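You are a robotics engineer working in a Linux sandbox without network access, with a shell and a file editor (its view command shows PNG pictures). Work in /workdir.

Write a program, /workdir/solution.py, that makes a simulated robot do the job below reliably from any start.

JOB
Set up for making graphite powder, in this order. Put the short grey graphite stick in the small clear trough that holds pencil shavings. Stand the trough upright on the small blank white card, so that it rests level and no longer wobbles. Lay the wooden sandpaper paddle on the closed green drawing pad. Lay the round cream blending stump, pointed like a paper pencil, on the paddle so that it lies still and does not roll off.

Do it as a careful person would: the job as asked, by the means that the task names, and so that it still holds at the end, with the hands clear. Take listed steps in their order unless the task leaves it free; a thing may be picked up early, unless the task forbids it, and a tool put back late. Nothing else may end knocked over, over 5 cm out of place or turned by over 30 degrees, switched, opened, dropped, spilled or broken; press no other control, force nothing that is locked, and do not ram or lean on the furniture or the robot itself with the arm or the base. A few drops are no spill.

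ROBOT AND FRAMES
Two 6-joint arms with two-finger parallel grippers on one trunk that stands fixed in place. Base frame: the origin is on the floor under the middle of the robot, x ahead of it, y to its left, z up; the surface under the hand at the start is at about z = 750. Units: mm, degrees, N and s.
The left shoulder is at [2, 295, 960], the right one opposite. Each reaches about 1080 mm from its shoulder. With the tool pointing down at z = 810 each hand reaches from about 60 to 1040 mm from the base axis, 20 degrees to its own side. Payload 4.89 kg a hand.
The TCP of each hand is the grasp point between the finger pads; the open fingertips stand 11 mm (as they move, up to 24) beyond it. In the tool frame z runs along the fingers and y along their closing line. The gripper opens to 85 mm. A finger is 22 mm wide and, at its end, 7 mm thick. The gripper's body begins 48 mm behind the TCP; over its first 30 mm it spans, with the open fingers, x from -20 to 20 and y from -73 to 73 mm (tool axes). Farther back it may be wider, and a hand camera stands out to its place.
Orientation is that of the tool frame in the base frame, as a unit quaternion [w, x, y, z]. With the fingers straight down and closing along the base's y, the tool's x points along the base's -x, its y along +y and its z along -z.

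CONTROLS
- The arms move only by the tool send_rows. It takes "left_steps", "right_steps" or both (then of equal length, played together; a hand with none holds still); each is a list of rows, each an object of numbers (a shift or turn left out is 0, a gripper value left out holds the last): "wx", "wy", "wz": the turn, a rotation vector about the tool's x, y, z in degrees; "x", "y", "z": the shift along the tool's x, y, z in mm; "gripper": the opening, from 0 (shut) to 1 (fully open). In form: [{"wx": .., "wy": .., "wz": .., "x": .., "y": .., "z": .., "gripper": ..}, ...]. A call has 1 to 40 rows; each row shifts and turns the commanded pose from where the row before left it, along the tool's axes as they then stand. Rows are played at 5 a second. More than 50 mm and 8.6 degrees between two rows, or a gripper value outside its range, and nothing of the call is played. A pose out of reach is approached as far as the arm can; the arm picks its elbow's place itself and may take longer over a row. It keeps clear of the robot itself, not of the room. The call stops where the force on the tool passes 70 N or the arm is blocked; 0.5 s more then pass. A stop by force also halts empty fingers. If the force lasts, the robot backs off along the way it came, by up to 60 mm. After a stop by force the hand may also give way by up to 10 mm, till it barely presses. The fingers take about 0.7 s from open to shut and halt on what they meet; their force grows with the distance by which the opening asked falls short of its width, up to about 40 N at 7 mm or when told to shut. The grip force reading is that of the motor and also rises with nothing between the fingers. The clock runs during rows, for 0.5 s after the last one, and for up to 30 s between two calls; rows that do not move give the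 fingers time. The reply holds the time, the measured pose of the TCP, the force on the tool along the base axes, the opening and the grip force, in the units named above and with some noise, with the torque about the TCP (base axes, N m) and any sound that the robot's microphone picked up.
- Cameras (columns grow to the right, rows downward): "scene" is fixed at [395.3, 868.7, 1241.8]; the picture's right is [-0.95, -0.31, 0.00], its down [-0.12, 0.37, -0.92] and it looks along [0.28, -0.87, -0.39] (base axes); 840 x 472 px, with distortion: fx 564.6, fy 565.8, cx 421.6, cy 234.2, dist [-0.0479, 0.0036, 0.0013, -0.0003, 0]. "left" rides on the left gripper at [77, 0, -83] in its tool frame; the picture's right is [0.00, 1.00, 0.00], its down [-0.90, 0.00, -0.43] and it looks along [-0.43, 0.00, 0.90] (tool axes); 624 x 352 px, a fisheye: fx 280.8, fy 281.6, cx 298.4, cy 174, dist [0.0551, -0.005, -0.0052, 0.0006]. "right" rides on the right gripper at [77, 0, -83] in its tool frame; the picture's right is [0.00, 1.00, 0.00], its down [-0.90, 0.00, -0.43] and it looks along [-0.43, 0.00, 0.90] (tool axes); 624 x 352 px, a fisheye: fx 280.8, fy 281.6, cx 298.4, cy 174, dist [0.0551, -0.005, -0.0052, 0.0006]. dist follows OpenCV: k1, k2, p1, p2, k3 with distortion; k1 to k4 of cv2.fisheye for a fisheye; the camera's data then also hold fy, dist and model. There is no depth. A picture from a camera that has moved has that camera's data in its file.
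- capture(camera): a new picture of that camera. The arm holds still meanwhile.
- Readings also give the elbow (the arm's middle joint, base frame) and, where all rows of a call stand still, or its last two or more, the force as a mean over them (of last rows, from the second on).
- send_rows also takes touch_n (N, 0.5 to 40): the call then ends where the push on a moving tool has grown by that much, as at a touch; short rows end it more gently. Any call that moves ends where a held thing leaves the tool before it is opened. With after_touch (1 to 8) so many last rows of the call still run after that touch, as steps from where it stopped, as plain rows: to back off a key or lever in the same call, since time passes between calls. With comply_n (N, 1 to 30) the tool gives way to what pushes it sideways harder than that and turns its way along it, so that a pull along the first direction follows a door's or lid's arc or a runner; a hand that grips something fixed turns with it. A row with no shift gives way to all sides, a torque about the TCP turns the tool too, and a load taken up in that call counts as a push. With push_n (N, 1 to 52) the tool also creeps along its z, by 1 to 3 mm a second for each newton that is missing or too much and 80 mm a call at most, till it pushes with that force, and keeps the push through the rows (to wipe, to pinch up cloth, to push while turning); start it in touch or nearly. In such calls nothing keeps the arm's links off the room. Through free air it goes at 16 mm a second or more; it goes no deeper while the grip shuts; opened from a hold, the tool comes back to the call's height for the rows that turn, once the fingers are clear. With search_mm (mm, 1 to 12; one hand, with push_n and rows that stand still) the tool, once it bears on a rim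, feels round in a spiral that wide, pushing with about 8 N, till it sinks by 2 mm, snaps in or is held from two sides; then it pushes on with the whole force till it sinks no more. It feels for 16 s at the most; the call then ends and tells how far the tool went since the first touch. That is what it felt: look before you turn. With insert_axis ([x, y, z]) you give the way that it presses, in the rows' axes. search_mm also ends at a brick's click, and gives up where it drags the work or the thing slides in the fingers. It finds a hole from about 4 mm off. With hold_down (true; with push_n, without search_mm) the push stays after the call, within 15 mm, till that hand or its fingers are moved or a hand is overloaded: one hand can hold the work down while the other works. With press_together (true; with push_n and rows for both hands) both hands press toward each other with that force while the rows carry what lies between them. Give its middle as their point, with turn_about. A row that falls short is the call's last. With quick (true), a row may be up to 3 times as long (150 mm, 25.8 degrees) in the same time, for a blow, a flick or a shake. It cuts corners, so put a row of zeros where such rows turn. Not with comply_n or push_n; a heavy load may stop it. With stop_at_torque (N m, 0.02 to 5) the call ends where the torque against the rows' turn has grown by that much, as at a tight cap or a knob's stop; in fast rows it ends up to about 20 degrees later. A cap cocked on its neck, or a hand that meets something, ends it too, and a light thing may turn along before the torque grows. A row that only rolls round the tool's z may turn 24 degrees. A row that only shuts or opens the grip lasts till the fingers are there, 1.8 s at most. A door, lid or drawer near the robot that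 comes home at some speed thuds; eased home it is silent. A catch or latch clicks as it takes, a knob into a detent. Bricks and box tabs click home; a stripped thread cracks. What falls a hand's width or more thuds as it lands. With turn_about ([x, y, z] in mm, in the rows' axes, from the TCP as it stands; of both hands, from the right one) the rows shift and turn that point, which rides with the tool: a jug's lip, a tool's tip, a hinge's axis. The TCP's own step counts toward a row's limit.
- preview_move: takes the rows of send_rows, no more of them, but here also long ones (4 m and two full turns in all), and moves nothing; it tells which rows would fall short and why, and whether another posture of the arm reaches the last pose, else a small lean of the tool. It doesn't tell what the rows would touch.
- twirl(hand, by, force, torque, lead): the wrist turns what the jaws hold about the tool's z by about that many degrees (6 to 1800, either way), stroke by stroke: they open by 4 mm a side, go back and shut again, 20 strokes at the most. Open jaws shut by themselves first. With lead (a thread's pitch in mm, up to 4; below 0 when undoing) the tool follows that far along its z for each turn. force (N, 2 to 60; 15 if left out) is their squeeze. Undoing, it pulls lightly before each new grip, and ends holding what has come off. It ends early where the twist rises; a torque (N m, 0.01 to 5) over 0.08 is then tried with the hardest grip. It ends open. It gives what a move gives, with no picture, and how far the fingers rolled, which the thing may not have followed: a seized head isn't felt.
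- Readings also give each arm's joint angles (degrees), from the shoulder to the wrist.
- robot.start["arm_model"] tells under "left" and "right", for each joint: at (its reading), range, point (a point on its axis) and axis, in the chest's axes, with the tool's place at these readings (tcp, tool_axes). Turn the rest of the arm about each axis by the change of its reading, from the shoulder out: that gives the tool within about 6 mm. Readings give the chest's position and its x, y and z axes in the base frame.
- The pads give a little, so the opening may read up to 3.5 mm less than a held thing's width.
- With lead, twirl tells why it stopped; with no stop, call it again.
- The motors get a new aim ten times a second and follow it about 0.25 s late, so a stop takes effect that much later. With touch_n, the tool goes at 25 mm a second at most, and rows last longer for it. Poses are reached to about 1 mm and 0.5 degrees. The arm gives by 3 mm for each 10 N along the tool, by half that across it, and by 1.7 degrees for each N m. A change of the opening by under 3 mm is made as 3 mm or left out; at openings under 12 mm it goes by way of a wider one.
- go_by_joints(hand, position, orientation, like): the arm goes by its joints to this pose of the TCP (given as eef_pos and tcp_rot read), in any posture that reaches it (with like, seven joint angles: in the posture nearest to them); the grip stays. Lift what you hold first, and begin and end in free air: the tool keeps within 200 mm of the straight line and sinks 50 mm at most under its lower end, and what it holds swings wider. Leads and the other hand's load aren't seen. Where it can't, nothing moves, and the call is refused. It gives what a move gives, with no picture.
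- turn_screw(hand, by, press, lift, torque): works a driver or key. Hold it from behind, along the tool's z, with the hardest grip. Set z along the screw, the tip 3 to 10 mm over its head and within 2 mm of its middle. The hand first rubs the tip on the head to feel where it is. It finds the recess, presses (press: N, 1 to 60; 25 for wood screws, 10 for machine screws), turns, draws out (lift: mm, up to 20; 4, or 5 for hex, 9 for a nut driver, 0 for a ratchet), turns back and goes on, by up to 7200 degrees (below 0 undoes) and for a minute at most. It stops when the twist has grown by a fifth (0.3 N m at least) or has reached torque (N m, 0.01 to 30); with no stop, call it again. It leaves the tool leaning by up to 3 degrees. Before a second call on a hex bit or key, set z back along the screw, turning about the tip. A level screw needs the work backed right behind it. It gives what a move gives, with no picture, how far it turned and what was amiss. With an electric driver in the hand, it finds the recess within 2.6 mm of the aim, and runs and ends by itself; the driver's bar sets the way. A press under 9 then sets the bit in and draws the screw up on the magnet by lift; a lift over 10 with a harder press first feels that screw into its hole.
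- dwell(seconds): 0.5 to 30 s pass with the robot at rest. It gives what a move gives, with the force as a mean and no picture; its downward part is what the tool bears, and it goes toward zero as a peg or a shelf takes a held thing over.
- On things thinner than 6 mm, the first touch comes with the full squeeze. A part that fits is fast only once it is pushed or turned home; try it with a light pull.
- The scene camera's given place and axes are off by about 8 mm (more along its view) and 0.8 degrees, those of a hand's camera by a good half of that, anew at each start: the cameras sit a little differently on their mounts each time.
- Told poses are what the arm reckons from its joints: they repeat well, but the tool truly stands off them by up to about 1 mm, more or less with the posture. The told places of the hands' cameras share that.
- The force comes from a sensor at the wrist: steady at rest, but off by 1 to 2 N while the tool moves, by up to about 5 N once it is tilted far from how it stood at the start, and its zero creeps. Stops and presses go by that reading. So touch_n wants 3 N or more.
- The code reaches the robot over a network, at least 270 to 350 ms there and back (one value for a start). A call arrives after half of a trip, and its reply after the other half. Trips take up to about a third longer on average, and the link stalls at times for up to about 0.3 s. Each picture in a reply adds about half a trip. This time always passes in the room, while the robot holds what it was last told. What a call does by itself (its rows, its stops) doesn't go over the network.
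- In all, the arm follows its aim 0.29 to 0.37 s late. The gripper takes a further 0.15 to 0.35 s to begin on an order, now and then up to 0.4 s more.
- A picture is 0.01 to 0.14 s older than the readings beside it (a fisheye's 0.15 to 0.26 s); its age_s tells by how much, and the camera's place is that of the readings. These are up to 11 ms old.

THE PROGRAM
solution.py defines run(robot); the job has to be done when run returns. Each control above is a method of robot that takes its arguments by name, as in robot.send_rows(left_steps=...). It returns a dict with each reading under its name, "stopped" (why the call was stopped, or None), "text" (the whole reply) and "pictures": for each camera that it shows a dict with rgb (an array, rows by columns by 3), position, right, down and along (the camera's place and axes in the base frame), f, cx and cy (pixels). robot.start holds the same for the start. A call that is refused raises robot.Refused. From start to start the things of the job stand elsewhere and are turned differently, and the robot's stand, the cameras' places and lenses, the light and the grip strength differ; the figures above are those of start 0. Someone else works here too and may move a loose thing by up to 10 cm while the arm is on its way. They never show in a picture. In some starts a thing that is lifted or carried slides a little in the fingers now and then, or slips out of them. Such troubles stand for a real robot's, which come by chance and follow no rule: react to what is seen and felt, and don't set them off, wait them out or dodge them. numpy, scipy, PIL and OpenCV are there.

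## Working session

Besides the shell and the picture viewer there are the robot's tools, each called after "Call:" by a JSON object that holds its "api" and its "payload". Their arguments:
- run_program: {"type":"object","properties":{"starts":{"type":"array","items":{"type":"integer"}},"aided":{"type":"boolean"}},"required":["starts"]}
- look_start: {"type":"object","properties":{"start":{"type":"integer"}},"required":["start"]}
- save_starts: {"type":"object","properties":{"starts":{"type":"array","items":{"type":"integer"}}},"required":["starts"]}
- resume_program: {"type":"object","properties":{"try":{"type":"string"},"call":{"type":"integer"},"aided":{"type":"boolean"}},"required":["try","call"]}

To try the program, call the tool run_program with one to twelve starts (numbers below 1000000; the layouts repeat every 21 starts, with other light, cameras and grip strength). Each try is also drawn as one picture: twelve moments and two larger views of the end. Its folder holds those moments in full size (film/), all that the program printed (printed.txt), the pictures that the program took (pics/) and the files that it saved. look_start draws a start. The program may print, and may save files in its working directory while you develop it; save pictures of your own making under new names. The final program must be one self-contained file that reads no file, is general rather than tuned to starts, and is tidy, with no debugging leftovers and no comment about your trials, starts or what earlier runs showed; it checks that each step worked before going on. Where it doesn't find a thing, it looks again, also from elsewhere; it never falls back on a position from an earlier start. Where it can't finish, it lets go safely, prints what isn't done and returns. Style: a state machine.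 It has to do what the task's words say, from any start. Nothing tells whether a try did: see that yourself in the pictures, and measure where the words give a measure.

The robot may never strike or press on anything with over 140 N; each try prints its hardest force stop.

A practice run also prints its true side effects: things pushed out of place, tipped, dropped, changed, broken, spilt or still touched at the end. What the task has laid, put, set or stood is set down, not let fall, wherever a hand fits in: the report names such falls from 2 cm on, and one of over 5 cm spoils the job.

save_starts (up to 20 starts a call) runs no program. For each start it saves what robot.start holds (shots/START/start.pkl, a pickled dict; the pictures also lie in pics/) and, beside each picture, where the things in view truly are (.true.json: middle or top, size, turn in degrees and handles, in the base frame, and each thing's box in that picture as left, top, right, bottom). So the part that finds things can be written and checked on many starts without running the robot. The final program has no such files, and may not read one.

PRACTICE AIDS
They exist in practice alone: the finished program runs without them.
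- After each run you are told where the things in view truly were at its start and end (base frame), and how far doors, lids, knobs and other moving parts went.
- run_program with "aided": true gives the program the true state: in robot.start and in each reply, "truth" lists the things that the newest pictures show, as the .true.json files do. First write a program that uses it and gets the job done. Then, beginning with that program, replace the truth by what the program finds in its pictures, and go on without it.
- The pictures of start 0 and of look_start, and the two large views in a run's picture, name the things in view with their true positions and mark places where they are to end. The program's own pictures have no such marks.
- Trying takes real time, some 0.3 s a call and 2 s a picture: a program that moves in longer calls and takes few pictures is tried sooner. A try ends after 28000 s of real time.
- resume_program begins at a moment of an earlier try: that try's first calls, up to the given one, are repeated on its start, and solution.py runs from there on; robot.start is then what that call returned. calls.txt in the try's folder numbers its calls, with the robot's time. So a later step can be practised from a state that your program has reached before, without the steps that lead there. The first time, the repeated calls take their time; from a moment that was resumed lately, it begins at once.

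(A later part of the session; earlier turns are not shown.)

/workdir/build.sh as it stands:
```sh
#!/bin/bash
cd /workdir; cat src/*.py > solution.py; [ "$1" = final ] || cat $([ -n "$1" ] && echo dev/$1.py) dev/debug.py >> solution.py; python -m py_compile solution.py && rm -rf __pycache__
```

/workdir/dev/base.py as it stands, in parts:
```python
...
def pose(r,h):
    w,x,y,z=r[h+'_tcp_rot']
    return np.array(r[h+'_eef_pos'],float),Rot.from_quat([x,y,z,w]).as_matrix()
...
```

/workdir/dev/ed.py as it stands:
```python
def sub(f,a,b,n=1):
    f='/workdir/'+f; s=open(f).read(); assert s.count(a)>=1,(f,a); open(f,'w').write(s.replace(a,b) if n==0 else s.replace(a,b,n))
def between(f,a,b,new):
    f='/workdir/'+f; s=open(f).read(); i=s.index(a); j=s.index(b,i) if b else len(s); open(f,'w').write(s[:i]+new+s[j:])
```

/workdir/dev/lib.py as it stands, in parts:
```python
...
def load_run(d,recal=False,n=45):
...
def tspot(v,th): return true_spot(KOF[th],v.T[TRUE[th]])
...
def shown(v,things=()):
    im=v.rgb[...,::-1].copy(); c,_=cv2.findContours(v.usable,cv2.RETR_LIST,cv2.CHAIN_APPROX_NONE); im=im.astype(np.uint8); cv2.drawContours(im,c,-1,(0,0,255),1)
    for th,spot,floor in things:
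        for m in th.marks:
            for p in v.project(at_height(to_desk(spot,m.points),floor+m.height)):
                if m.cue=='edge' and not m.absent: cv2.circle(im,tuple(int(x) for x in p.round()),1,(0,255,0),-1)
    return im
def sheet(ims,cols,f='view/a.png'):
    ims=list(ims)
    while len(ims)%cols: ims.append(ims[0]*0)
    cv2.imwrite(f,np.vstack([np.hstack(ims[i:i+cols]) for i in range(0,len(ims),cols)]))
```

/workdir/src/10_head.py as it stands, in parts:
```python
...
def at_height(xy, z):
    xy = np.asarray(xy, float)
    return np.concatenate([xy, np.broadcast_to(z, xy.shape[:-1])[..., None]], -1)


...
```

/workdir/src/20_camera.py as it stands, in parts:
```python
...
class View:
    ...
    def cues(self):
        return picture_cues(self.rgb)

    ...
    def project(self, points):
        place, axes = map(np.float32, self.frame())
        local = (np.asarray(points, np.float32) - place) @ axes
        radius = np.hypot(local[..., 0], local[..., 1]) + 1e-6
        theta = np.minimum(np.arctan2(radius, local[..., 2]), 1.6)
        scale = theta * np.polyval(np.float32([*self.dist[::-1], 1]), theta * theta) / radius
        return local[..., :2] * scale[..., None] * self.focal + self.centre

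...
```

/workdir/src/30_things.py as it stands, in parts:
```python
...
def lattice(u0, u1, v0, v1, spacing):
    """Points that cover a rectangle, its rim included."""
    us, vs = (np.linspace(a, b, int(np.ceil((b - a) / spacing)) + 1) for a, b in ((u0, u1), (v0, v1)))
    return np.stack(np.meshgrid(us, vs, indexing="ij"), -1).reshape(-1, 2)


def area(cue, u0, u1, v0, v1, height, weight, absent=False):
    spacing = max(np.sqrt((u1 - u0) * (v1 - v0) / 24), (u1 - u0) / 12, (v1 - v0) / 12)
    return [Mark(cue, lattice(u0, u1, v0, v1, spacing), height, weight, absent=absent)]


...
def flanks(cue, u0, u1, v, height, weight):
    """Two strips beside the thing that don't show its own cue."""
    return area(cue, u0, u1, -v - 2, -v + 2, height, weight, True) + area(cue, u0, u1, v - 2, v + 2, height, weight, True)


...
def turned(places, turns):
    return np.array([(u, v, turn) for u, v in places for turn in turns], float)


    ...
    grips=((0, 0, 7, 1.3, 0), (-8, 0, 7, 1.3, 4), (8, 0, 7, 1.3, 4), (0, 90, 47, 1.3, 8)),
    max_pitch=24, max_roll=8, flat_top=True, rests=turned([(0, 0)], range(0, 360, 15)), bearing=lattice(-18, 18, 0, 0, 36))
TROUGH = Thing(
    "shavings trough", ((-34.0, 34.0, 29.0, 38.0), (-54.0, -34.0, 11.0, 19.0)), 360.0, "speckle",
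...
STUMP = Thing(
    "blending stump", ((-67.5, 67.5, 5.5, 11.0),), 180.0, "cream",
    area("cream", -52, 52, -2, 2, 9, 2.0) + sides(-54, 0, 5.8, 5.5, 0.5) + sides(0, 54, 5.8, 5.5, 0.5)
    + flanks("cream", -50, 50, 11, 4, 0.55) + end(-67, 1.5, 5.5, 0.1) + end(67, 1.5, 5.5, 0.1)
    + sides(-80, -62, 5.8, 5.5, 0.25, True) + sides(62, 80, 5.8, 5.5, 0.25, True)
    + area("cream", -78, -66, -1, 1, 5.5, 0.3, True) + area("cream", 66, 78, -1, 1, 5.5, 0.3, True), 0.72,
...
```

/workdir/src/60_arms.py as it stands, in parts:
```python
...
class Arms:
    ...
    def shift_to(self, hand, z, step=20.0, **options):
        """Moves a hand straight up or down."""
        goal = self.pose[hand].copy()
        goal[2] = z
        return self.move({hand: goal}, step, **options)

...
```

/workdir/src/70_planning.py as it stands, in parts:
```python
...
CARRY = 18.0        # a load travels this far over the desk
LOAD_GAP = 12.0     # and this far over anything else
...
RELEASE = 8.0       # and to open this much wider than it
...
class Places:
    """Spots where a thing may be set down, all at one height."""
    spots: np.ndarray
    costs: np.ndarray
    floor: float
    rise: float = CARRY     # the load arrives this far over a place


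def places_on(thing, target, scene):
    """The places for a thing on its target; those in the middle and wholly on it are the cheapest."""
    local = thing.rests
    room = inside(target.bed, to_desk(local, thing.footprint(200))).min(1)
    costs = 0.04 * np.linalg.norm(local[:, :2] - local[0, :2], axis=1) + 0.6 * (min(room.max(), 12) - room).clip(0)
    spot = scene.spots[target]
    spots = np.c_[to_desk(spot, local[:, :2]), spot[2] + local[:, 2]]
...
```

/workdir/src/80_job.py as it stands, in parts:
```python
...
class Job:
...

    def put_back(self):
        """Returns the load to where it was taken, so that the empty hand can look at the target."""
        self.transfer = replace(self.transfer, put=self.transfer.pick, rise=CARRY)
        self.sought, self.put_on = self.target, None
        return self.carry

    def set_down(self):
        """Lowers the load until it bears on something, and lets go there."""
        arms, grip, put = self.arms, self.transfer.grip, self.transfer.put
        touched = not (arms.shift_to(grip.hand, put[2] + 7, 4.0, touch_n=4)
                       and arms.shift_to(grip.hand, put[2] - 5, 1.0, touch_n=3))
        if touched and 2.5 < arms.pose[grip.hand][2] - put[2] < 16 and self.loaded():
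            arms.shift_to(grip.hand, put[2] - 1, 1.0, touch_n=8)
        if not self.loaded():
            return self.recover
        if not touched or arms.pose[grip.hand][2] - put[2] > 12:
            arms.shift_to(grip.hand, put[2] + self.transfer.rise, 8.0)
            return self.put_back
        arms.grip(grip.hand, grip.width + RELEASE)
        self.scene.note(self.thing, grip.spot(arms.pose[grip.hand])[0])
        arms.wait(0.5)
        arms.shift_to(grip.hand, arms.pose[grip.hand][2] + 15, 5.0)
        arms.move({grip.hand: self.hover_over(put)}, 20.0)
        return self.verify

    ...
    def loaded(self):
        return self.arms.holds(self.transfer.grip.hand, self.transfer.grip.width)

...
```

Call:
{"api": "run_program", "payload": {"starts": [71,77,78,79], "aided": true}}

```text
start 71: the program ran to its end; ended at 632 s after 233 calls; force stops 0; side effects: none; picture: runs/035_start71/film.png
truly, at the start (base frame, mm): graphite stick middle [669.0, -123.0, 753.0], turned -177.0 degrees; shavings tray middle [489.0, -226.0, 769.0], turned -179.0 degrees; small mount board middle [541.0, -74.0, 751.0], turned -95.0 degrees; sandpaper lead pointer middle [737.0, -275.0, 754.0], turned -180.0 degrees; drawing pad middle [510.0, 203.0, 755.0], turned 103.0 degrees; blending stump middle [789.0, 461.0, 755.0], turned -168.0 degrees; eraser button middle [804.0, -147.0, 769.0], slid to -0.0 (shut 0.0, open 2.0); battery eraser middle [784.0, -144.0, 759.0], turned -6.0 degrees; shading study middle [830.0, -395.0, 751.0], turned -2.0 degrees; block eraser middle [750.0, -75.0, 756.0], turned 10.0 degrees; sharpener crank middle [625.0, -627.0, 830.0], turned to 90.0 degrees (shut 0.0, open 360.0); drawing pencil middle [798.0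, 54.0, 753.0], turned -1.0 degrees; drawing pencil middle [803.0, 46.0, 753.0], turned -1.0 degrees; drawing pencil middle [807.0, 170.0, 754.0], turned 71.0 degrees; drawing pencil middle [805.0, 38.0, 753.0], turned -1.0 degrees; right desk drawer middle [600.0, -170.0, 654.0], slid to 0.0 (shut 0.0, open 330.0)
truly, at the end (base frame, mm): graphite stick middle [539.0, -81.0, 760.0], turned -154.0 degrees; shavings tray middle [540.0, -70.0, 771.0], turned 175.0 degrees; small mount board middle [541.0, -74.0, 751.0], turned -95.0 degrees; sandpaper lead pointer middle [516.0, 204.0, 764.0], turned -137.0 degrees; drawing pad middle [510.0, 203.0, 755.0], turned 103.0 degrees; blending stump middle [495.0, 179.0, 774.0], turned -136.0 degrees; sharpener crank middle [625.0, -627.0, 830.0], turned to 90.0 degrees (shut 0.0, open 360.0)
truly, parts that move: eraser button slides from 0 (shut) to 2 (open) mm: -0 at the start, -0 to -0 on the way, -0 at the end; sharpener crank turns from 0 (shut) to 360 (open) degrees: 90 at the start, 90 to 90 on the way, 90 at the end; right desk drawer slides from 0 (shut) to 330 (open) mm: 0 at the start, 0 to 0 on the way, 0 at the end; lamp arm turns from 0 (shut) to -70 (open) degrees: -0 at the start, -0 to -0 on the way, -0 at the end; lamp switch turns from -9 (shut) to 9 (open) degrees: 9 at the start, 9 to 9 on the way, 9 at the end; left desk drawer slides from 0 (shut) to 330 (open) mm: 0 at the start, 0 to 0 on the way, 0 at the end; lamp head turns from 0 (shut) to 45 (open) degrees: -0 at the start, -0 to -0 on the way, -0 at the end; spray button slides from 0 (shut) to 6 (open) mm: -0 at the start, -0 to -0 on the way, -0 at the end
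FAULT shift shavings trough [ 6. 21.]
FAULT shift white card [39. 26.]
FAULT shift drawing pad [  0. -61.]
FAULT shift sandpaper paddle [-63.   6.]
Done: stick in the trough, trough on the card, paddle on the pad, stump on the paddle.
states 97 {'choose_step': 11, 'plan': 10, 'approach': 10, 'grasp': 9, 'lift': 9, 'aim': 9, 'carry': 10, 'set_down': 10, 'put_back': 2, 'verify': 8, 'search_near': 4, 'recover': 1} pics 49

start 77: the program ran to its end; ended at 555 s after 224 calls; force stops 0; side effects: none; picture: runs/035_start77/film.png
truly, at the start (base frame, mm): graphite stick middle [689.0, -59.0, 753.0], turned -21.0 degrees; shavings tray middle [548.0, -182.0, 769.0], turned -162.0 degrees; small mount board middle [554.0, 6.0, 751.0], turned 34.0 degrees; sandpaper lead pointer middle [780.0, -223.0, 754.0], turned 8.0 degrees; drawing pad middle [531.0, 220.0, 755.0], turned -13.0 degrees; blending stump middle [730.0, 465.0, 755.0], turned -32.0 degrees; drawing pencil middle [857.0, 220.0, 754.0], turned 71.0 degrees; sketch sheet middle [875.0, 258.0, 750.0], its own corners [[726.0, 362.0, 750.0], [727.0, 152.0, 750.0], [1024.0, 153.0, 750.0], [1023.0, 363.0, 750.0]], 100% lying open; drawing pencil middle [848.0, 104.0, 753.0], turned -1.0 degrees; drawing pencil middle [853.0, 96.0, 753.0], turned -1.0 degrees; drawing pencil middle [855.0, 88.0, 753.0], turned -1.0 degrees; yellow artificial flower bunch middle [944.0, 120.0, 782.0], turned -90.0 degrees; blue artificial flower bunch middle [947.0, 108.0, 784.0], turned -90.0 degrees; paper slip middle [922.0, 145.0, 750.0], its own corners [[950.0, 151.0, 750.0], [893.0, 150.0, 750.0], [893.0, 140.0, 750.0], [950.0, 140.0, 750.0]], 100% lying open; red artificial flower bunch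 middle [961.0, 126.0, 783.0], turned -90.0 degrees; pink artificial flower bunch middle [971.0, 115.0, 784.0], turned -90.0 degrees
truly, at the end (base frame, mm): graphite stick middle [548.0, 2.0, 760.0], turned -42.0 degrees; shavings tray middle [555.0, 9.0, 771.0], turned 139.0 degrees; small mount board middle [554.0, 6.0, 751.0], turned 34.0 degrees; sandpaper lead pointer middle [529.0, 218.0, 764.0], turned 47.0 degrees; drawing pad middle [531.0, 220.0, 755.0], turned -13.0 degrees; blending stump middle [550.0, 242.0, 774.0], turned 46.0 degrees; sharpener crank middle [675.0, -577.0, 830.0], turned to 90.0 degrees (shut 0.0, open 360.0)
truly, parts that move: left desk drawer slides from 0 (shut) to 330 (open) mm: 0 at the start, 0 to 0 on the way, 0 at the end; right desk drawer slides from 0 (shut) to 330 (open) mm: 0 at the start, 0 to 0 on the way, 0 at the end; sharpener crank turns from 0 (shut) to 360 (open) degrees: 90 at the start, 90 to 90 on the way, 90 at the end; spray button slides from 0 (shut) to 6 (open) mm: -0 at the start, -0 to -0 on the way, -0 at the end; eraser button slides from 0 (shut) to 2 (open) mm: -0 at the start, -0 to -0 on the way, -0 at the end; eraser nib turns from 0 (shut) to 360 (open) degrees: -0 at the start, -0 to -0 on the way, -0 at the end
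FAULT shift shavings trough [-38.  55.]
FAULT shift white card [43. 19.]
FAULT shift drawing pad [-15. -51.]
FAULT shift sandpaper paddle [ 82. -13.]
Done: stick in the trough, trough on the card, paddle on the pad, stump on the paddle.
states 93 {'choose_step': 10, 'plan': 9, 'approach': 9, 'grasp': 9, 'lift': 9, 'aim': 9, 'carry': 10, 'set_down': 10, 'put_back': 2, 'verify': 8, 'search_near': 3, 'recover': 1} pics 46

start 78: the program ran to its end; ended at 453 s after 174 calls; force stops 0; side effects: none; picture: runs/035_start78/film.png
truly, at the start (base frame, mm): graphite stick middle [543.0, -606.0, 753.0], turned -82.0 degrees; shavings tray middle [543.0, -275.0, 769.0], turned -14.0 degrees; small mount board middle [487.0, -124.0, 751.0], turned -169.0 degrees; sandpaper lead pointer middle [826.0, -310.0, 754.0], turned -169.0 degrees; drawing pad middle [479.0, 101.0, 755.0], turned -113.0 degrees; blending stump middle [792.0, 528.0, 755.0], turned -150.0 degrees; sharpener crank middle [625.0, -677.0, 830.0], turned to 90.0 degrees (shut 0.0, open 360.0); shading study middle [830.0, -445.0, 751.0], turned -2.0 degrees; drawing pencil middle [798.0, 4.0, 753.0], turned -1.0 degrees; drawing pencil middle [807.0, 120.0, 754.0], turned 71.0 degrees; drawing pencil middle [803.0, -4.0, 753.0], turned -1.0 degrees; drawing pencil middle [805.0, -12.0, 753.0], turned -1.0 degrees; block eraser middle [750.0, -125.0, 756.0], turned 10.0 degrees; sketch sheet middle [825.0, 158.0, 750.0], its own corners [[676.0, 262.0, 750.0], [677.0, 52.0, 750.0], [974.0, 53.0, 750.0], [973.0, 263.0, 750.0]], 100% lying open; yellow artificial flower bunch middle [894.0, 20.0, 782.0], turned -90.0 degrees; blue artificial flower bunch middle [897.0, 8.0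, 784.0], turned -90.0 degrees
truly, at the end (base frame, mm): graphite stick middle [505.0, -111.0, 760.0], turned -110.0 degrees; shavings tray middle [496.0, -115.0, 771.0], turned -64.0 degrees; small mount board middle [487.0, -124.0, 751.0], turned -169.0 degrees; sandpaper lead pointer middle [461.0, 120.0, 764.0], turned -172.0 degrees; drawing pad middle [479.0, 101.0, 755.0], turned -113.0 degrees; blending stump middle [428.0, 116.0, 774.0], turned -172.0 degrees; sharpener crank middle [625.0, -677.0, 830.0], turned to 90.0 degrees (shut 0.0, open 360.0)
truly, parts that move: sharpener crank turns from 0 (shut) to 360 (open) degrees: 90 at the start, 90 to 90 on the way, 90 at the end; lamp arm turns from 0 (shut) to -70 (open) degrees: -0 at the start, -0 to -0 on the way, -0 at the end; lamp switch turns from -9 (shut) to 9 (open) degrees: 9 at the start, 9 to 9 on the way, 9 at the end; right desk drawer slides from 0 (shut) to 330 (open) mm: 0 at the start, 0 to 0 on the way, 0 at the end; lamp head turns from 0 (shut) to 45 (open) degrees: -0 at the start, -0 to -0 on the way, -0 at the end; eraser button slides from 0 (shut) to 2 (open) mm: -0 at the start, -0 to -0 on the way, -0 at the end; eraser nib turns from 0 (shut) to 360 (open) degrees: -0 at the start, -0 to -0 on the way, -0 at the end; spray button slides from 0 (shut) to 6 (open) mm: -0 at the start, -0 to -0 on the way, -0 at the end
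FAULT shift shavings trough [-16. -19.]
FAULT shift white card [15. 10.]
FAULT shift drawing pad [-10.  16.]
FAULT shift sandpaper paddle [ 37. -42.]
Done: stick in the trough, trough on the card, paddle on the pad, stump on the paddle.
states 67 {'choose_step': 7, 'plan': 6, 'approach': 6, 'grasp': 6, 'lift': 6, 'aim': 6, 'carry': 8, 'set_down': 8, 'put_back': 2, 'verify': 6, 'search_near': 2} pics 40

start 79: the program ran to its end; ended at 343 s after 155 calls; force stops 0; side effects: none; picture: runs/035_start79/film.png
truly, at the start (base frame, mm): graphite stick middle [526.0, -435.0, 753.0], turned -138.0 degrees; shavings tray middle [585.0, -353.0, 769.0], turned -13.0 degrees; small mount board middle [645.0, -32.0, 751.0], turned -163.0 degrees; sandpaper lead pointer middle [771.0, -288.0, 754.0], turned -150.0 degrees; drawing pad middle [695.0, 180.0, 755.0], turned -3.0 degrees; blending stump middle [736.0, 414.0, 755.0], turned 67.0 degrees; sharpener crank middle [725.0, -677.0, 830.0], turned to 90.0 degrees (shut 0.0, open 360.0); drawing pencil middle [907.0, 120.0, 754.0], turned 71.0 degrees; drawing pencil middle [898.0, 4.0, 753.0], turned -1.0 degrees; sketch sheet middle [925.0, 158.0, 750.0], its own corners [[776.0, 262.0, 750.0], [777.0, 52.0, 750.0], [1074.0, 53.0, 750.0], [1073.0, 263.0, 750.0]], 100% lying open; drawing pencil middle [903.0, -4.0, 753.0], turned -1.0 degrees; drawing pencil middle [905.0, -12.0, 753.0], turned -1.0 degrees; block eraser middle [850.0, -125.0, 756.0], turned 10.0 degrees; shading study middle [930.0, -445.0, 751.0], turned -2.0 degrees
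truly, at the end (base frame, mm): graphite stick middle [588.0, -343.0, 758.0], turned -164.0 degrees; shavings tray middle [586.0, -353.0, 769.0], turned -14.0 degrees; small mount board middle [645.0, -32.0, 751.0], turned -163.0 degrees; sandpaper lead pointer middle [771.0, -288.0, 754.0], turned -150.0 degrees; drawing pad middle [695.0, 180.0, 755.0], turned -3.0 degrees; blending stump middle [736.0, 414.0, 755.0], turned 67.0 degrees; battery eraser middle [883.0, -195.0, 759.0], turned -6.0 degrees; block eraser middle [850.0, -125.0, 756.0], turned 10.0 degrees; eraser button middle [904.0, -197.0, 769.0], slid to -0.0 (shut 0.0, open 2.0); sharpener crank middle [725.0, -677.0, 830.0], turned to 90.0 degrees (shut 0.0, open 360.0); shading study middle [930.0, -445.0, 751.0], turned -2.0 degrees; eraser nib middle [945.0, -201.0, 759.0], turned to -0.0 degrees (shut 0.0, open 360.0); kneaded eraser middle [965.0, -120.0, 756.0]
truly, parts that move: sharpener crank turns from 0 (shut) to 360 (open) degrees: 90 at the start, 90 to 90 on the way, 90 at the end; left desk drawer slides from 0 (shut) to 330 (open) mm: 0 at the start, 0 to 0 on the way, 0 at the end; eraser button slides from 0 (shut) to 2 (open) mm: -0 at the start, -0 to -0 on the way, -0 at the end; eraser nib turns from 0 (shut) to 360 (open) degrees: -0 at the start, -0 to -0 on the way, -0 at the end; right desk drawer slides from 0 (shut) to 330 (open) mm: 0 at the start, 0 to 0 on the way, 0 at the end
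FAULT shift shavings trough [-15.  19.]
FAULT shift white card [-37. -69.]
Stopped: too many attempts to carry.
Not done: the shavings trough is not seen on the white card.
Not done: the sandpaper paddle is not seen on the drawing pad.
Not done: the blending stump is not seen on the sandpaper paddle.
states 78 {'carry': 17, 'set_down': 17, 'put_back': 14, 'search_near': 2} pics 27
```

```bash
cd /workdir && grep -n "FAULT shift white" runs/035_start79/out.txt; sed -n '/^plan shavings/,$p' runs/035_start79/out.txt | cut -c1-260 | head -70
```

```text
77:    FAULT shift white card [-36.9 -69.5]
plan shavings trough t 166.7 pic 22
    plan right u 0 open 78 cost 0.0 4.8 [ 588.5 -341.7  784.5   76.6    0.    -0. ] [649.6 -28.8 786.5  32.1   0.    0. ] 
approach shavings trough t 166.7 pic 22
    grip right 78.0 dt 3.9 at [ 588.3 -341.2  849.9] -> 78.5 0.2 err [-0.4 -0.2  0.2  0.2 -0.1  0.1] F [0.3, -0.3, -0.3] 
    move right ok [ 588.5 -341.7  854.5   76.6    0.     0. ] top 854.5 err [-0.2  0.8  0.1  0.  -0.   0.2]  
    see shavings trough 1 s0.71 m0.19 v0.88 [ 588.4 -342.1   76.6] err [ 1.4 -0.9 -0.4]
grasp shavings trough t 173.0 pic 23
    grip right 54.0 dt 2.2 at [ 588.1 -341.9  785.2] -> 58.0 17.1 err [-0.9  0.4  0.8  0.1 -0.   0.2] F [-0.2, 0.1, 0.2] 
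lift shavings trough t 183.7 pic 23
aim shavings trough t 185.7 pic 23
    move right ok [ 722.3 -107.1  804.5   32.1    0.     0. ] top 804.5 err [-1.3  0.9  0.   0.2 -0.2  0.1]  
    see white card 1 s0.80 m0.18 v0.69 [646.1 -31.5  17.1] err [-1.2 -0.2  0.1]
carry shavings trough t 190.0 pic 24
    move right ok [650.3 -28.8 805.2  32.1   0.    0. ] top 805.2 err [-1.8  0.8  0.6  0.2 -0.2  0.1]  
    FAULT shift white card [-36.9 -69.5]
    move right ok [613.4 -98.3 805.2  32.1   0.    0. ] top 805.2 err [-1.1  0.1  0.2  0.2 -0.2  0.1]  
set_down shavings trough t 196.9 pic 24
    move right SHORT [613.4 -98.3 794.2  32.1   0.    0. ] top 794.2 err [-1.2  0.2  7.   0.2 -0.2  0.1] stopped in row 3 (right hand): the force on the tool changed by as much as was asked; the commanded pose now l [-0.5, 0.4, 0.3]
    move right SHORT [612.2 -98.1 786.2  32.3  -0.2   0.1] top 786.2 err [ 0.5  0.3 13.9  0.   0.   0. ] stopped in row 7 (right hand): the force on the tool changed by as much as was asked; the commanded pose now l [-0.2, 0.6, -0.3]
put_back shavings trough t 202.3 pic 24
carry shavings trough t 202.3 pic 24
    move right ok [ 588.1 -341.9  803.2   76.6    0.     0. ] top 805.2 err [ 0.  -0.9  0.3  0.   0.2  0. ]  
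set_down shavings trough t 206.5 pic 24
    move right SHORT [ 588.1 -341.9  792.2   76.6    0.     0. ] top 792.2 err [ 0.2 -0.7  6.5 -0.   0.2  0. ] stopped in row 4 (right hand): the force on the tool changed by as much as was asked; the commanded pose now l [-0.3, 0.3, -0.2]
    move right SHORT [ 588.3 -342.6  784.2   76.6    0.2    0. ] top 784.2 err [ 0.2  0.  14.5  0.  -0.2 -0. ] stopped in row 5 (right hand): the force on the tool changed by as much as was asked; the commanded pose now l [-0.3, 0.3, 0.6]
put_back shavings trough t 211.6 pic 24
carry shavings trough t 211.6 pic 24
    move right ok [ 588.1 -341.9  803.2   76.6    0.     0. ] top 803.2 err [-0.2  0.  -0.1 -0.   0.2  0. ]  
set_down shavings trough t 213.3 pic 24
    move right SHORT [ 588.1 -341.9  792.2   76.6    0.     0. ] top 792.2 err [ 0.   0.1  6.2 -0.   0.2  0. ] stopped in row 3 (right hand): the force on the tool changed by as much as was asked; the commanded pose now l [-0.3, 0.3, -0.2]
    move right SHORT [ 588.1 -341.8  784.2   76.6    0.2    0. ] top 784.2 err [ 0.2  0.  14.1 -0.   0.   0. ] stopped in row 5 (right hand): the force on the tool changed by as much as was asked; the commanded pose now l [-0.3, 1.3, 0.8]
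put_back shavings trough t 218.5 pic 24
carry shavings trough t 218.5 pic 24
    move right ok [ 588.1 -341.9  803.2   76.6    0.     0. ] top 803.2 err [ 0.3  0.1  0.2 -0.   0.2  0. ]  
set_down shavings trough t 220.2 pic 24
    move right SHORT [ 588.1 -341.9  792.2   76.6    0.     0. ] top 792.2 err [ 0.2 -0.4  6.  -0.   0.2  0. ] stopped in row 4 (right hand): the force on the tool changed by as much as was asked; the commanded pose now l [-0.2, 0.6, 0.5]
    move right SHORT [ 588.3 -342.3  784.2   76.6    0.2    0. ] top 784.2 err [ 0.1  0.  14.  -0.   0.   0. ] stopped in row 5 (right hand): the force on the tool changed by as much as was asked; the commanded pose now l [-0.3, 0.3, 0.0]
put_back shavings trough t 225.1 pic 24
carry shavings trough t 225.1 pic 24
    move right ok [ 588.1 -341.9  803.2   76.6    0.     0. ] top 803.2 err [ 0.1 -0.2 -0.2 -0.   0.2  0. ]  
set_down shavings trough t 226.8 pic 24
    move right SHORT [ 588.1 -341.9  792.2   76.6    0.     0. ] top 792.2 err [0.2 0.  6.  0.  0.2 0. ] stopped in row 4 (right hand): the force on the tool changed by as much as was asked; the commanded pose now l [-0.5, 0.2, 0.4]
    move right SHORT [ 588.3 -341.9  784.2   76.7    0.2    0. ] top 784.2 err [ 0.2 -0.1 14.  -0.1 -0.   0. ] stopped in row 5 (right hand): the force on the tool changed by as much as was asked; the commanded pose now l [-0.3, 0.6, 0.2]
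put_back shavings trough t 231.9 pic 24
carry shavings trough t 231.9 pic 24
    move right ok [ 588.1 -341.9  803.2   76.6    0.     0. ] top 803.2 err [ 0.2 -0.2 -0.1 -0.   0.2  0. ]  
set_down shavings trough t 233.6 pic 24
    move right SHORT [ 588.1 -341.9  792.2   76.6    0.     0. ] top 792.2 err [ 0.6 -0.1  6.   0.1  0.2  0. ] stopped in row 4 (right hand): the force on the tool changed by as much as was asked; the commanded pose now l [0.0, 0.4, 0.2]
    move right SHORT [ 588.7 -342.   784.2   76.8    0.2    0. ] top 784.2 err [ 0.1  0.  14.  -0.2 -0.   0. ] stopped in row 5 (right hand): the force on the tool changed by as much as was asked; the commanded pose now l [-0.6, 0.4, 0.8]
put_back shavings trough t 238.7 pic 24
carry shavings trough t 238.7 pic 24
    move right ok [ 588.1 -341.9  803.2   76.6    0.     0. ] top 803.2 err [ 0.7 -0.1 -0.2 -0.   0.2  0. ]  
set_down shavings trough t 240.3 pic 24
    move right SHORT [ 588.1 -341.9  792.2   76.6    0.     0. ] top 792.2 err [-0.1  0.   5.8  0.1  0.1  0.1] stopped in row 4 (right hand): the force on the tool changed by as much as was asked; the commanded pose now l [-0.4, 0.5, 0.5]
    move right SHORT [ 588.  -341.9  784.2   76.8    0.1    0.1] top 784.2 err [ 0.1  0.  13.8 -0.2  0.1 -0.1] stopped in row 5 (right hand): the force on the tool changed by as much as was asked; the commanded pose now l [-0.3, 0.6, 0.0]
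put_back shavings trough t 245.3 pic 24
carry shavings trough t 245.3 pic 24
    move right ok [ 588.1 -341.9  803.2   76.6    0.     0. ] top 803.2 err [ 0.1 -0.1 -0.3 -0.   0.2  0. ]  
set_down shavings trough t 247.0 pic 24
    move right SHORT [ 588.1 -341.9  792.2   76.6    0.     0. ] top 792.2 err [ 0.3 -0.1  5.6 -0.   0.2  0. ] stopped in row 4 (right hand): the force on the tool changed by as much as was asked; the commanded pose now l [-0.2, 0.2, 0.4]
    move right SHORT [ 588.4 -342.   784.2   76.6    0.2    0. ] top 784.2 err [ 0.2  0.1 13.6  0.   0.   0. ] stopped in row 5 (right hand): the force on the tool changed by as much as was asked; the commanded pose now l [0.0, 0.4, 0.8]
put_back shavings trough t 251.8 pic 24
carry shavings trough t 251.8 pic 24
    move right ok [ 588.1 -341.9  803.2   76.6    0.     0. ] top 803.2 err [ 0.4  0.1 -0.3 -0.   0.2  0. ]  
set_down shavings trough t 253.5 pic 24
    move right SHORT [ 588.1 -341.9  792.2   76.6    0.     0. ] top 792.2 err [ 0.  -0.5  5.6  0.   0.2  0. ] stopped in row 4 (right hand): the force on the tool changed by as much as was asked; the commanded pose now l [-0.4, 0.8, 0.4]
    move right SHORT [ 588.1 -342.4  784.2   76.7    0.2    0. ] top 784.2 err [ 0.2  0.1 13.5 -0.1 -0.   0. ] stopped in row 5 (right hand): the force on the tool changed by as much as was asked; the commanded pose now l [-0.3, 0.7, 0.8]
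put_back shavings trough t 258.5 pic 24
carry shavings trough t 258.5 pic 24
    move right ok [ 588.1 -341.9  803.2   76.6    0.     0. ] top 803.2 err [ 0.3 -0.4 -0.1 -0.   0.2  0. ]  
```

View /workdir/runs/035_start79/film.png

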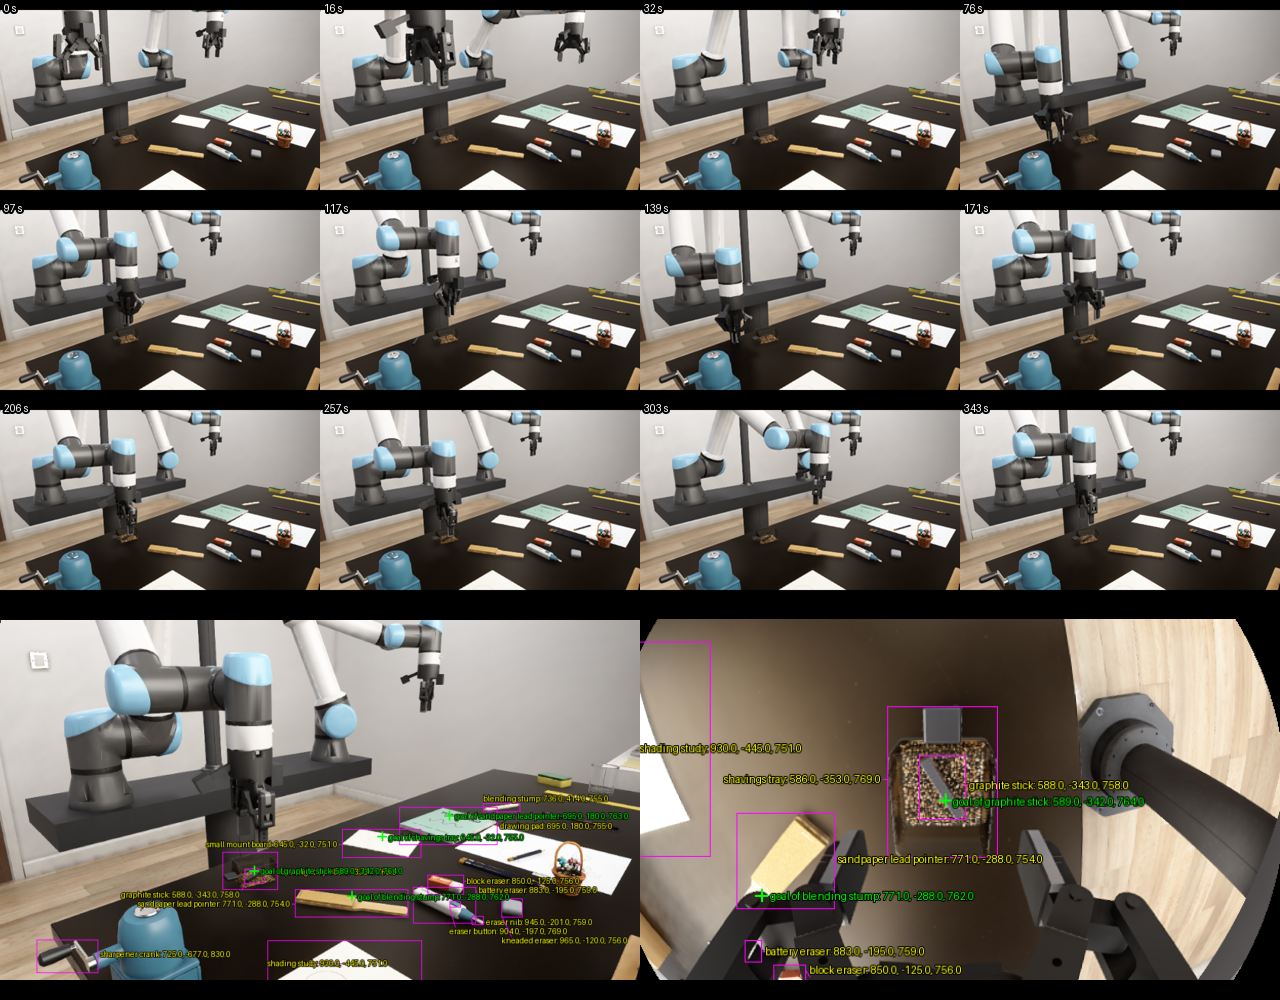

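```bash
cd /workdir && N=70 python dev/odd.py runs/035_start71 runs/035_start77 | cut -c1-140
```

```text
== runs/035_start71
set_down graphite stick t 88.0 pic 18
 move right SHORT [ 496. -215.3 786.8 -89.2 0. 0. ] top 786.8 err [ 0.5 0.2 26.1 0.1 0.1 0.2] the force on the tool cha
put_back graphite stick t 91.7 pic 18
verify graphite stick t 107.2 pic 18
search_near graphite stick t 107.2 pic 18
 see shavings trough 1 s0.78 m0.25 v1.00 [ 489.5 -235.7 269.6] err [-0.3 0.3 -1.4]
verify shavings trough t 207.5 pic 24
 see white card 1 s0.78 m0.16 v0.64 [541.8 -74.7 85. ] err [ 0.6 0.8 -0. ]
 see shavings trough 1 NONE 
search_near shavings trough t 211.3 pic 25
 see shavings trough 1 s0.67 m0.14 v0.98 [582. -53.6 264.1] err [0.6 1.1 0.1]
aim sandpaper paddle t 373.2 pic 33
 move left SHORT [ 563.8 104.9 802.8 -136.7 0. 0. ] top 803.1 err [-0.4 0.9 -1.6 0.3 -0.3 -0.1] the held thing left the t
recover sandpaper paddle t 375.4 pic 33
 grip left 40.4 dt 1.7 at [563.4 105.8 801.1] -> 40.3 0.1 err [ 0. 0. -0.1 0. 0. 0. ] F [0.1, 0.3, -0.4] 
search_near sandpaper paddle t 382.3 pic 33
 see sandpaper paddle 1 s0.80 m0.10 v1.00 [565.5 131.6 259.5] err [-5.9 1.6 -1.5]
approach sandpaper paddle t 389.6 pic 34
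 grip left 52.0 dt 8.5 at [582.6 111. 860.3] -> 52.0 0.1 err [-0.3 -0.2 0.3 -0.2 -0.1 -0. ] F [-0.6, -0.2, -0.4] 
 see sandpaper paddle 1 s0.75 m0.12 v0.77 [579.8 121.8 281.3] err [-0.6 1. 0.3]
set_down blending stump t 487.4 pic 40
put_back blending stump t 494.9 pic 40
verify blending stump t 514.4 pic 40
search_near blending stump t 514.4 pic 40
 see sandpaper paddle 1 NONE 
 see sandpaper paddle 2 s0.75 m0.05 v0.99 [517.8 204.8 223. ] err [-1.9 0.6 0. ]
verify blending stump t 576.8 pic 44
 see sandpaper paddle 1 s0.66 m0.02 v0.60 [ 518.3 205. -137. ] err [-2.4 0.8 0. ]
 see blending stump 1 s0.73 m0.01 v1.00 [501.7 183.9 43.8] err [-8.2 1.1 -0.2]
review blending stump t 580.9 pic 45
 see white card 1 s0.82 m0.13 v0.80 [542. -73.2 84.7] err [-0.9 0.9 -0.3]
 see shavings trough 1 s0.69 m0.18 v0.88 [539.6 -79. -95.5] err [-1. 0.4 -0.5]
 see graphite stick 1 s0.99 m0.22 v1.00 [ 539.5 -79.3 -245.2] err [-1.3 1.2 -1.2]
 see drawing pad 1 s0.75 m0.17 v0.76 [512.8 203.1 193.3] err [-2.7 0.6 0.3]
 see sandpaper paddle 1 s0.66 m0.03 v0.56 [ 518.7 204.9 -137.5] err [-2.6 1.1 -0.5]
 see blending stump 1 s0.75 m0.03 v1.00 [503.1 182.6 42.4] err [-8.4 3. -1.6]
watch blending stump t 613.4 pic 47
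 see blending stump 1 s0.75 m0.03 v1.00 [503.1 182.6 42.4] err [-8.4 3. -1.6]
 see blending stump 1 s0.74 m0.02 v1.00 [503.1 182.6 42.4] err [-8.4 3. -1.6]
== runs/035_start77
set_down graphite stick t 86.6 pic 18
put_back graphite stick t 95.9 pic 18
verify graphite stick t 110.3 pic 18
search_near graphite stick t 110.3 pic 18
 see shavings trough 1 s0.77 m0.24 v0.99 [ 552.3 -198.8 286.6] err [ 0.1 -0.6 -0.4]
aim sandpaper paddle t 296.0 pic 29
 move right SHORT [639.8 211.6 802.8 -72.9 0. 0. ] top 802.8 err [ 90.2 -400.6 -9.1 64.4 0.4 -0.3] the held thing left the t
recover sandpaper paddle t 298.1 pic 29
 grip right 39.1 dt 1.5 at [ 729.9 -188.9 794.2] -> 39.3 0.1 err [-0.1 0.1 0.5 0.1 -0.1 -0. ] F [-0.6, 0.0, 0.6] 
search_near sandpaper paddle t 304.9 pic 29
 see sandpaper paddle 1 s0.86 m0.22 v0.87 [ 771.3 -219.1 4.3] err [-0.7 -0. 0.3]
set_down blending stump t 446.3 pic 38
put_back blending stump t 453.4 pic 38
verify blending stump t 469.0 pic 38
search_near blending stump t 469.0 pic 38
 see sandpaper paddle 1 s0.76 m0.14 v0.75 [527.9 217. 47.5] err [-1.5 0.1 0.5]
```

```bash
cd /workdir && cat > /tmp/e.py <<'EOF'
import sys; sys.path.insert(0,'/workdir/dev')
from ed import *
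sub('src/70_planning.py','''    rise: float
    cost: float


def plan_transfer''','''    rise: float
    cost: float

    @property
    def returning(self):
        return np.array_equal(self.put, self.pick)


def plan_transfer''')
between('src/80_job.py','''    def put_back(self):''','''        arms.grip(grip.hand, grip.width + RELEASE)''','''    def put_back(self):
        """Returns the load to where it was taken, so that the empty hand can look at the target."""
        self.transfer = replace(self.transfer, put=self.transfer.pick, rise=CARRY)
        self.sought, self.put_on = self.target, None
        return self.carry

    def set_down(self):
        """Lowers the load until it bears on something, and lets go there.

        A touch at the wrong height tells that the target has moved or that the load has slid in the fingers.
        """
        arms, grip, put = self.arms, self.transfer.grip, self.transfer.put
        lowest = put[2] - (25 if self.transfer.returning else 5)
        touched = not (arms.shift_to(grip.hand, put[2] + 7, 4.0, touch_n=4)
                       and arms.shift_to(grip.hand, lowest, 1.0, touch_n=3))
        if touched and 2.5 < arms.pose[grip.hand][2] - put[2] < 16 and self.loaded():
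            arms.shift_to(grip.hand, put[2] - 1, 1.0, touch_n=8)
        if not self.loaded():
            return self.recover
        if not (self.transfer.returning or (touched and arms.pose[grip.hand][2] - put[2] < 12)):
            arms.shift_to(grip.hand, max(put[2] + self.transfer.rise, arms.pose[grip.hand][2] + LOAD_GAP), 8.0)
            return self.put_back
''')
sub('src/30_things.py','''    return area(cue, u0, u1, -v - 2, -v + 2, height, weight, True) + area(cue, u0, u1, v - 2, v + 2, height, weight, True)''',
'''    return [mark for side in (-v, v) for mark in area(cue, u0, u1, side - 2, side + 2, height, weight, True)]''')
sub('src/30_things.py','''    max_pitch=24, max_roll=8, flat_top=True, rests=turned([(0, 0)], range(0, 360, 15)), bearing=lattice(-18, 18, 0, 0, 36))''',
'''    max_pitch=24, max_roll=8, flat_top=True,
    rests=turned([(0, 0)], range(0, 360, 15)), bearing=lattice(-18, 18, 0, 0, 36))''')
EOF
python /tmp/e.py && awk 'length>120{print FILENAME": "FNR}' src/*.py; cat dev/lib.py | head -80; ls runs/035_start71/pics | tail -12
```

```text
import os,glob,pickle,time,sys,json
src=''.join(open(f).read() for f in sorted(glob.glob('/workdir/src/*.py')))
exec(compile(src,'all','exec'))
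NAMES=dict(stick='graphite stick',trough='shavings tray',card='small mount board',paddle='sandpaper lead pointer',pad='drawing pad',stump='blending stump')
def load_log(f):
    log=pickle.load(open(f,'rb'))
    mounts={h:np.zeros(6) for h in HANDS}; views=[]
    for l in log:
        if l['hand']=='scene': continue
        if len(l['pose'])==2:
            p,R=l['pose']; y,pi,r=Rotation.from_matrix(R@TOOL_DOWN).as_euler('ZYX',degrees=True); pose=np.r_[p,y,-pi,r]
        else: pose=l['pose']
        v=View(l['hand'],l['pic'],pose,l['opening'],mounts[l['hand']]); v.tag=l['tag']; v.pose=pose; v.truth=l.get('truth'); views.append(v)
    T={}
    for l in log:
        for t in l.get('truth') or []: T.setdefault(t['name'],t)
    return views,mounts,T
KEY=dict(stick=STICK,trough=TROUGH,card=CARD,paddle=PADDLE,pad=PAD,stump=STUMP)
def true_spot(k,t):
    dy=dict(stick=90,trough=90,pad=90).get(k,0); c=np.array(t['centre'][:2],float)
    if k=='trough': c=c+10*heading(t['yaw']+90)
    return np.r_[c,t['yaw']+dy]
def spot_err(th,s,t): return np.r_[to_thing(t,s[:2]),wrap(s[2]-t[2],th.period)]
np.set_printoptions(suppress=True,linewidth=170,precision=2)
BYNAME={t.name:t for t in THINGS}; TRUE={KEY[k]:n for k,n in NAMES.items()}; KOF={v:k for k,v in KEY.items()}
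def load_run(d,recal=False,n=45):
    log=pickle.load(open(d+'/log.pkl','rb')); mounts={h:np.zeros(6) for h in HANDS}; views=[]; T={}
    for l in log:
        if l['mount'].any(): mounts[l['hand']][:]=l['mount']
    tints={l['hand']:View(l['hand'],l['pic'],l['pose'],l['opening'],np.zeros(6)).hand_tint() if not os.environ.get('RAW') else 1.0 for l in log[:2]}
    for l in log[:n]:
        v=View(l['hand'],l['pic'],l['pose'],l['opening'],mounts[l['hand']],tints[l['hand']]); v.tag=l['tag']; v.pose=l['pose']; v.log=l
        for t in l['truth'] or []: T[t['name']]=t
        v.T=dict(T); v.thing=BYNAME.get(l['thing']); v.grip=l['grip'] and Grip(**{'floor':DESK,**{('turn' if k=='flip' else k):x for k,x in l['grip'].items()}}); views.append(v)
    if recal:
        f=d+'/mounts.pkl'
        if not os.path.exists(f):
            pad=tspot(views[15],PAD); calibrate(views[:16],mounts,lambda xy: inside(PAD.bed,to_thing(pad,xy))<-20); pickle.dump(mounts,open(f,'wb'))
        for h,x in pickle.load(open(f,'rb')).items(): mounts[h][:]=x
        for v in views: v.mask_hand(1.5)
    return views,mounts
def tspot(v,th): return true_spot(KOF[th],v.T[TRUE[th]])
def tfloor(v,th): return v.T[TRUE[th]]['foot_top_z'][0]
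def shown(v,things=()):
    im=v.rgb[...,::-1].copy(); c,_=cv2.findContours(v.usable,cv2.RETR_LIST,cv2.CHAIN_APPROX_NONE); im=im.astype(np.uint8); cv2.drawContours(im,c,-1,(0,0,255),1)
    for th,spot,floor in things:
        for m in th.marks:
            for p in v.project(at_height(to_desk(spot,m.points),floor+m.height)):
                if m.cue=='edge' and not m.absent: cv2.circle(im,tuple(int(x) for x in p.round()),1,(0,255,0),-1)
    return im
def sheet(ims,cols,f='view/a.png'):
    ims=list(ims)
    while len(ims)%cols: ims.append(ims[0]*0)
    cv2.imwrite(f,np.vstack([np.hstack(ims[i:i+cols]) for i in range(0,len(ims),cols)]))
253_left.json
253_left.png
264_left.json
264_left.png
268_right.json
268_right.png
273_left.json
273_left.png
275_left.json
275_left.png
277_left.json
277_left.png
```

```bash
cd /workdir && export OMP_NUM_THREADS=1 && cat > /tmp/v.py <<'EOF'
exec(open('/workdir/dev/lib.py').read())
views,m=load_run('runs/035_start71',n=60)
ims=[]
for i in (44,46):
    v=views[i]; im=shown(v,[(STUMP,tspot(v,STUMP),769)])
    c=v.project(at_height(tspot(v,STUMP)[:2],774)).astype(int)
    ims+= [shown(v), cv2.cvtColor(v.cues['cream'],cv2.COLOR_GRAY2BGR)]
sheet(ims,2)
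EOF
python /tmp/v.py
```

```text
(no output)
```

View /workdir/view/a.png

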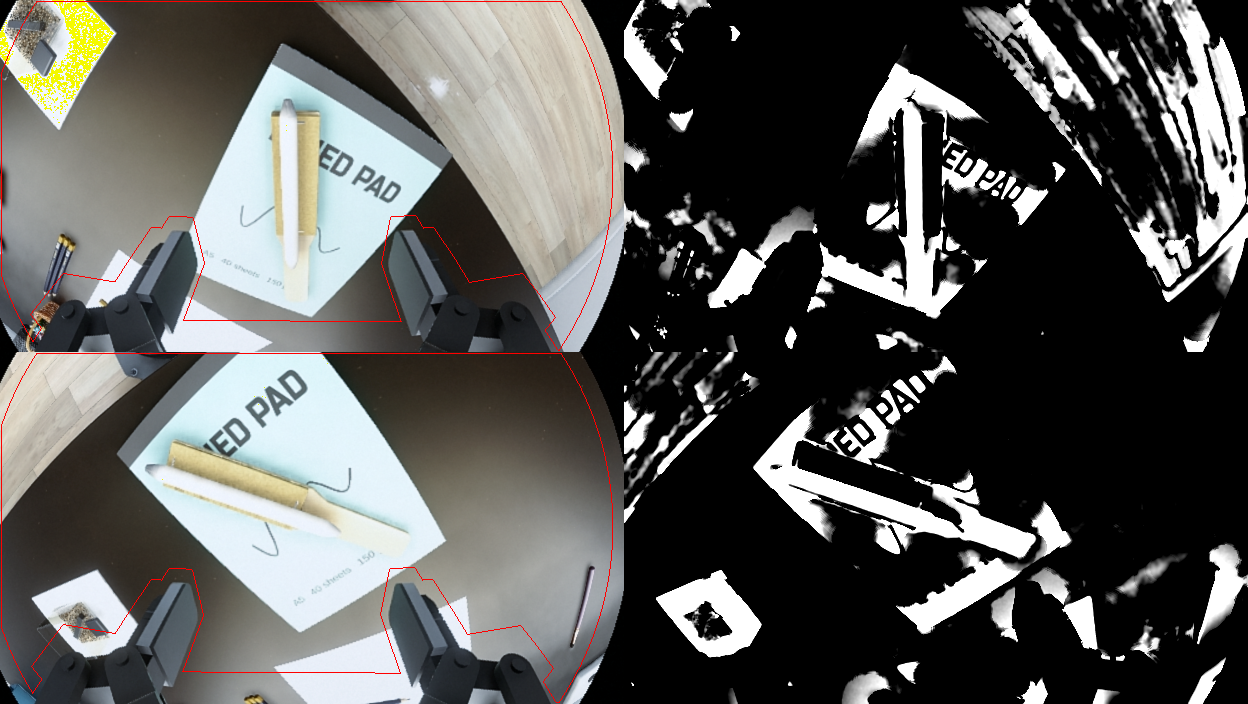

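```bash
cd /workdir && ./build.sh fault && echo built
```

```text
built
```

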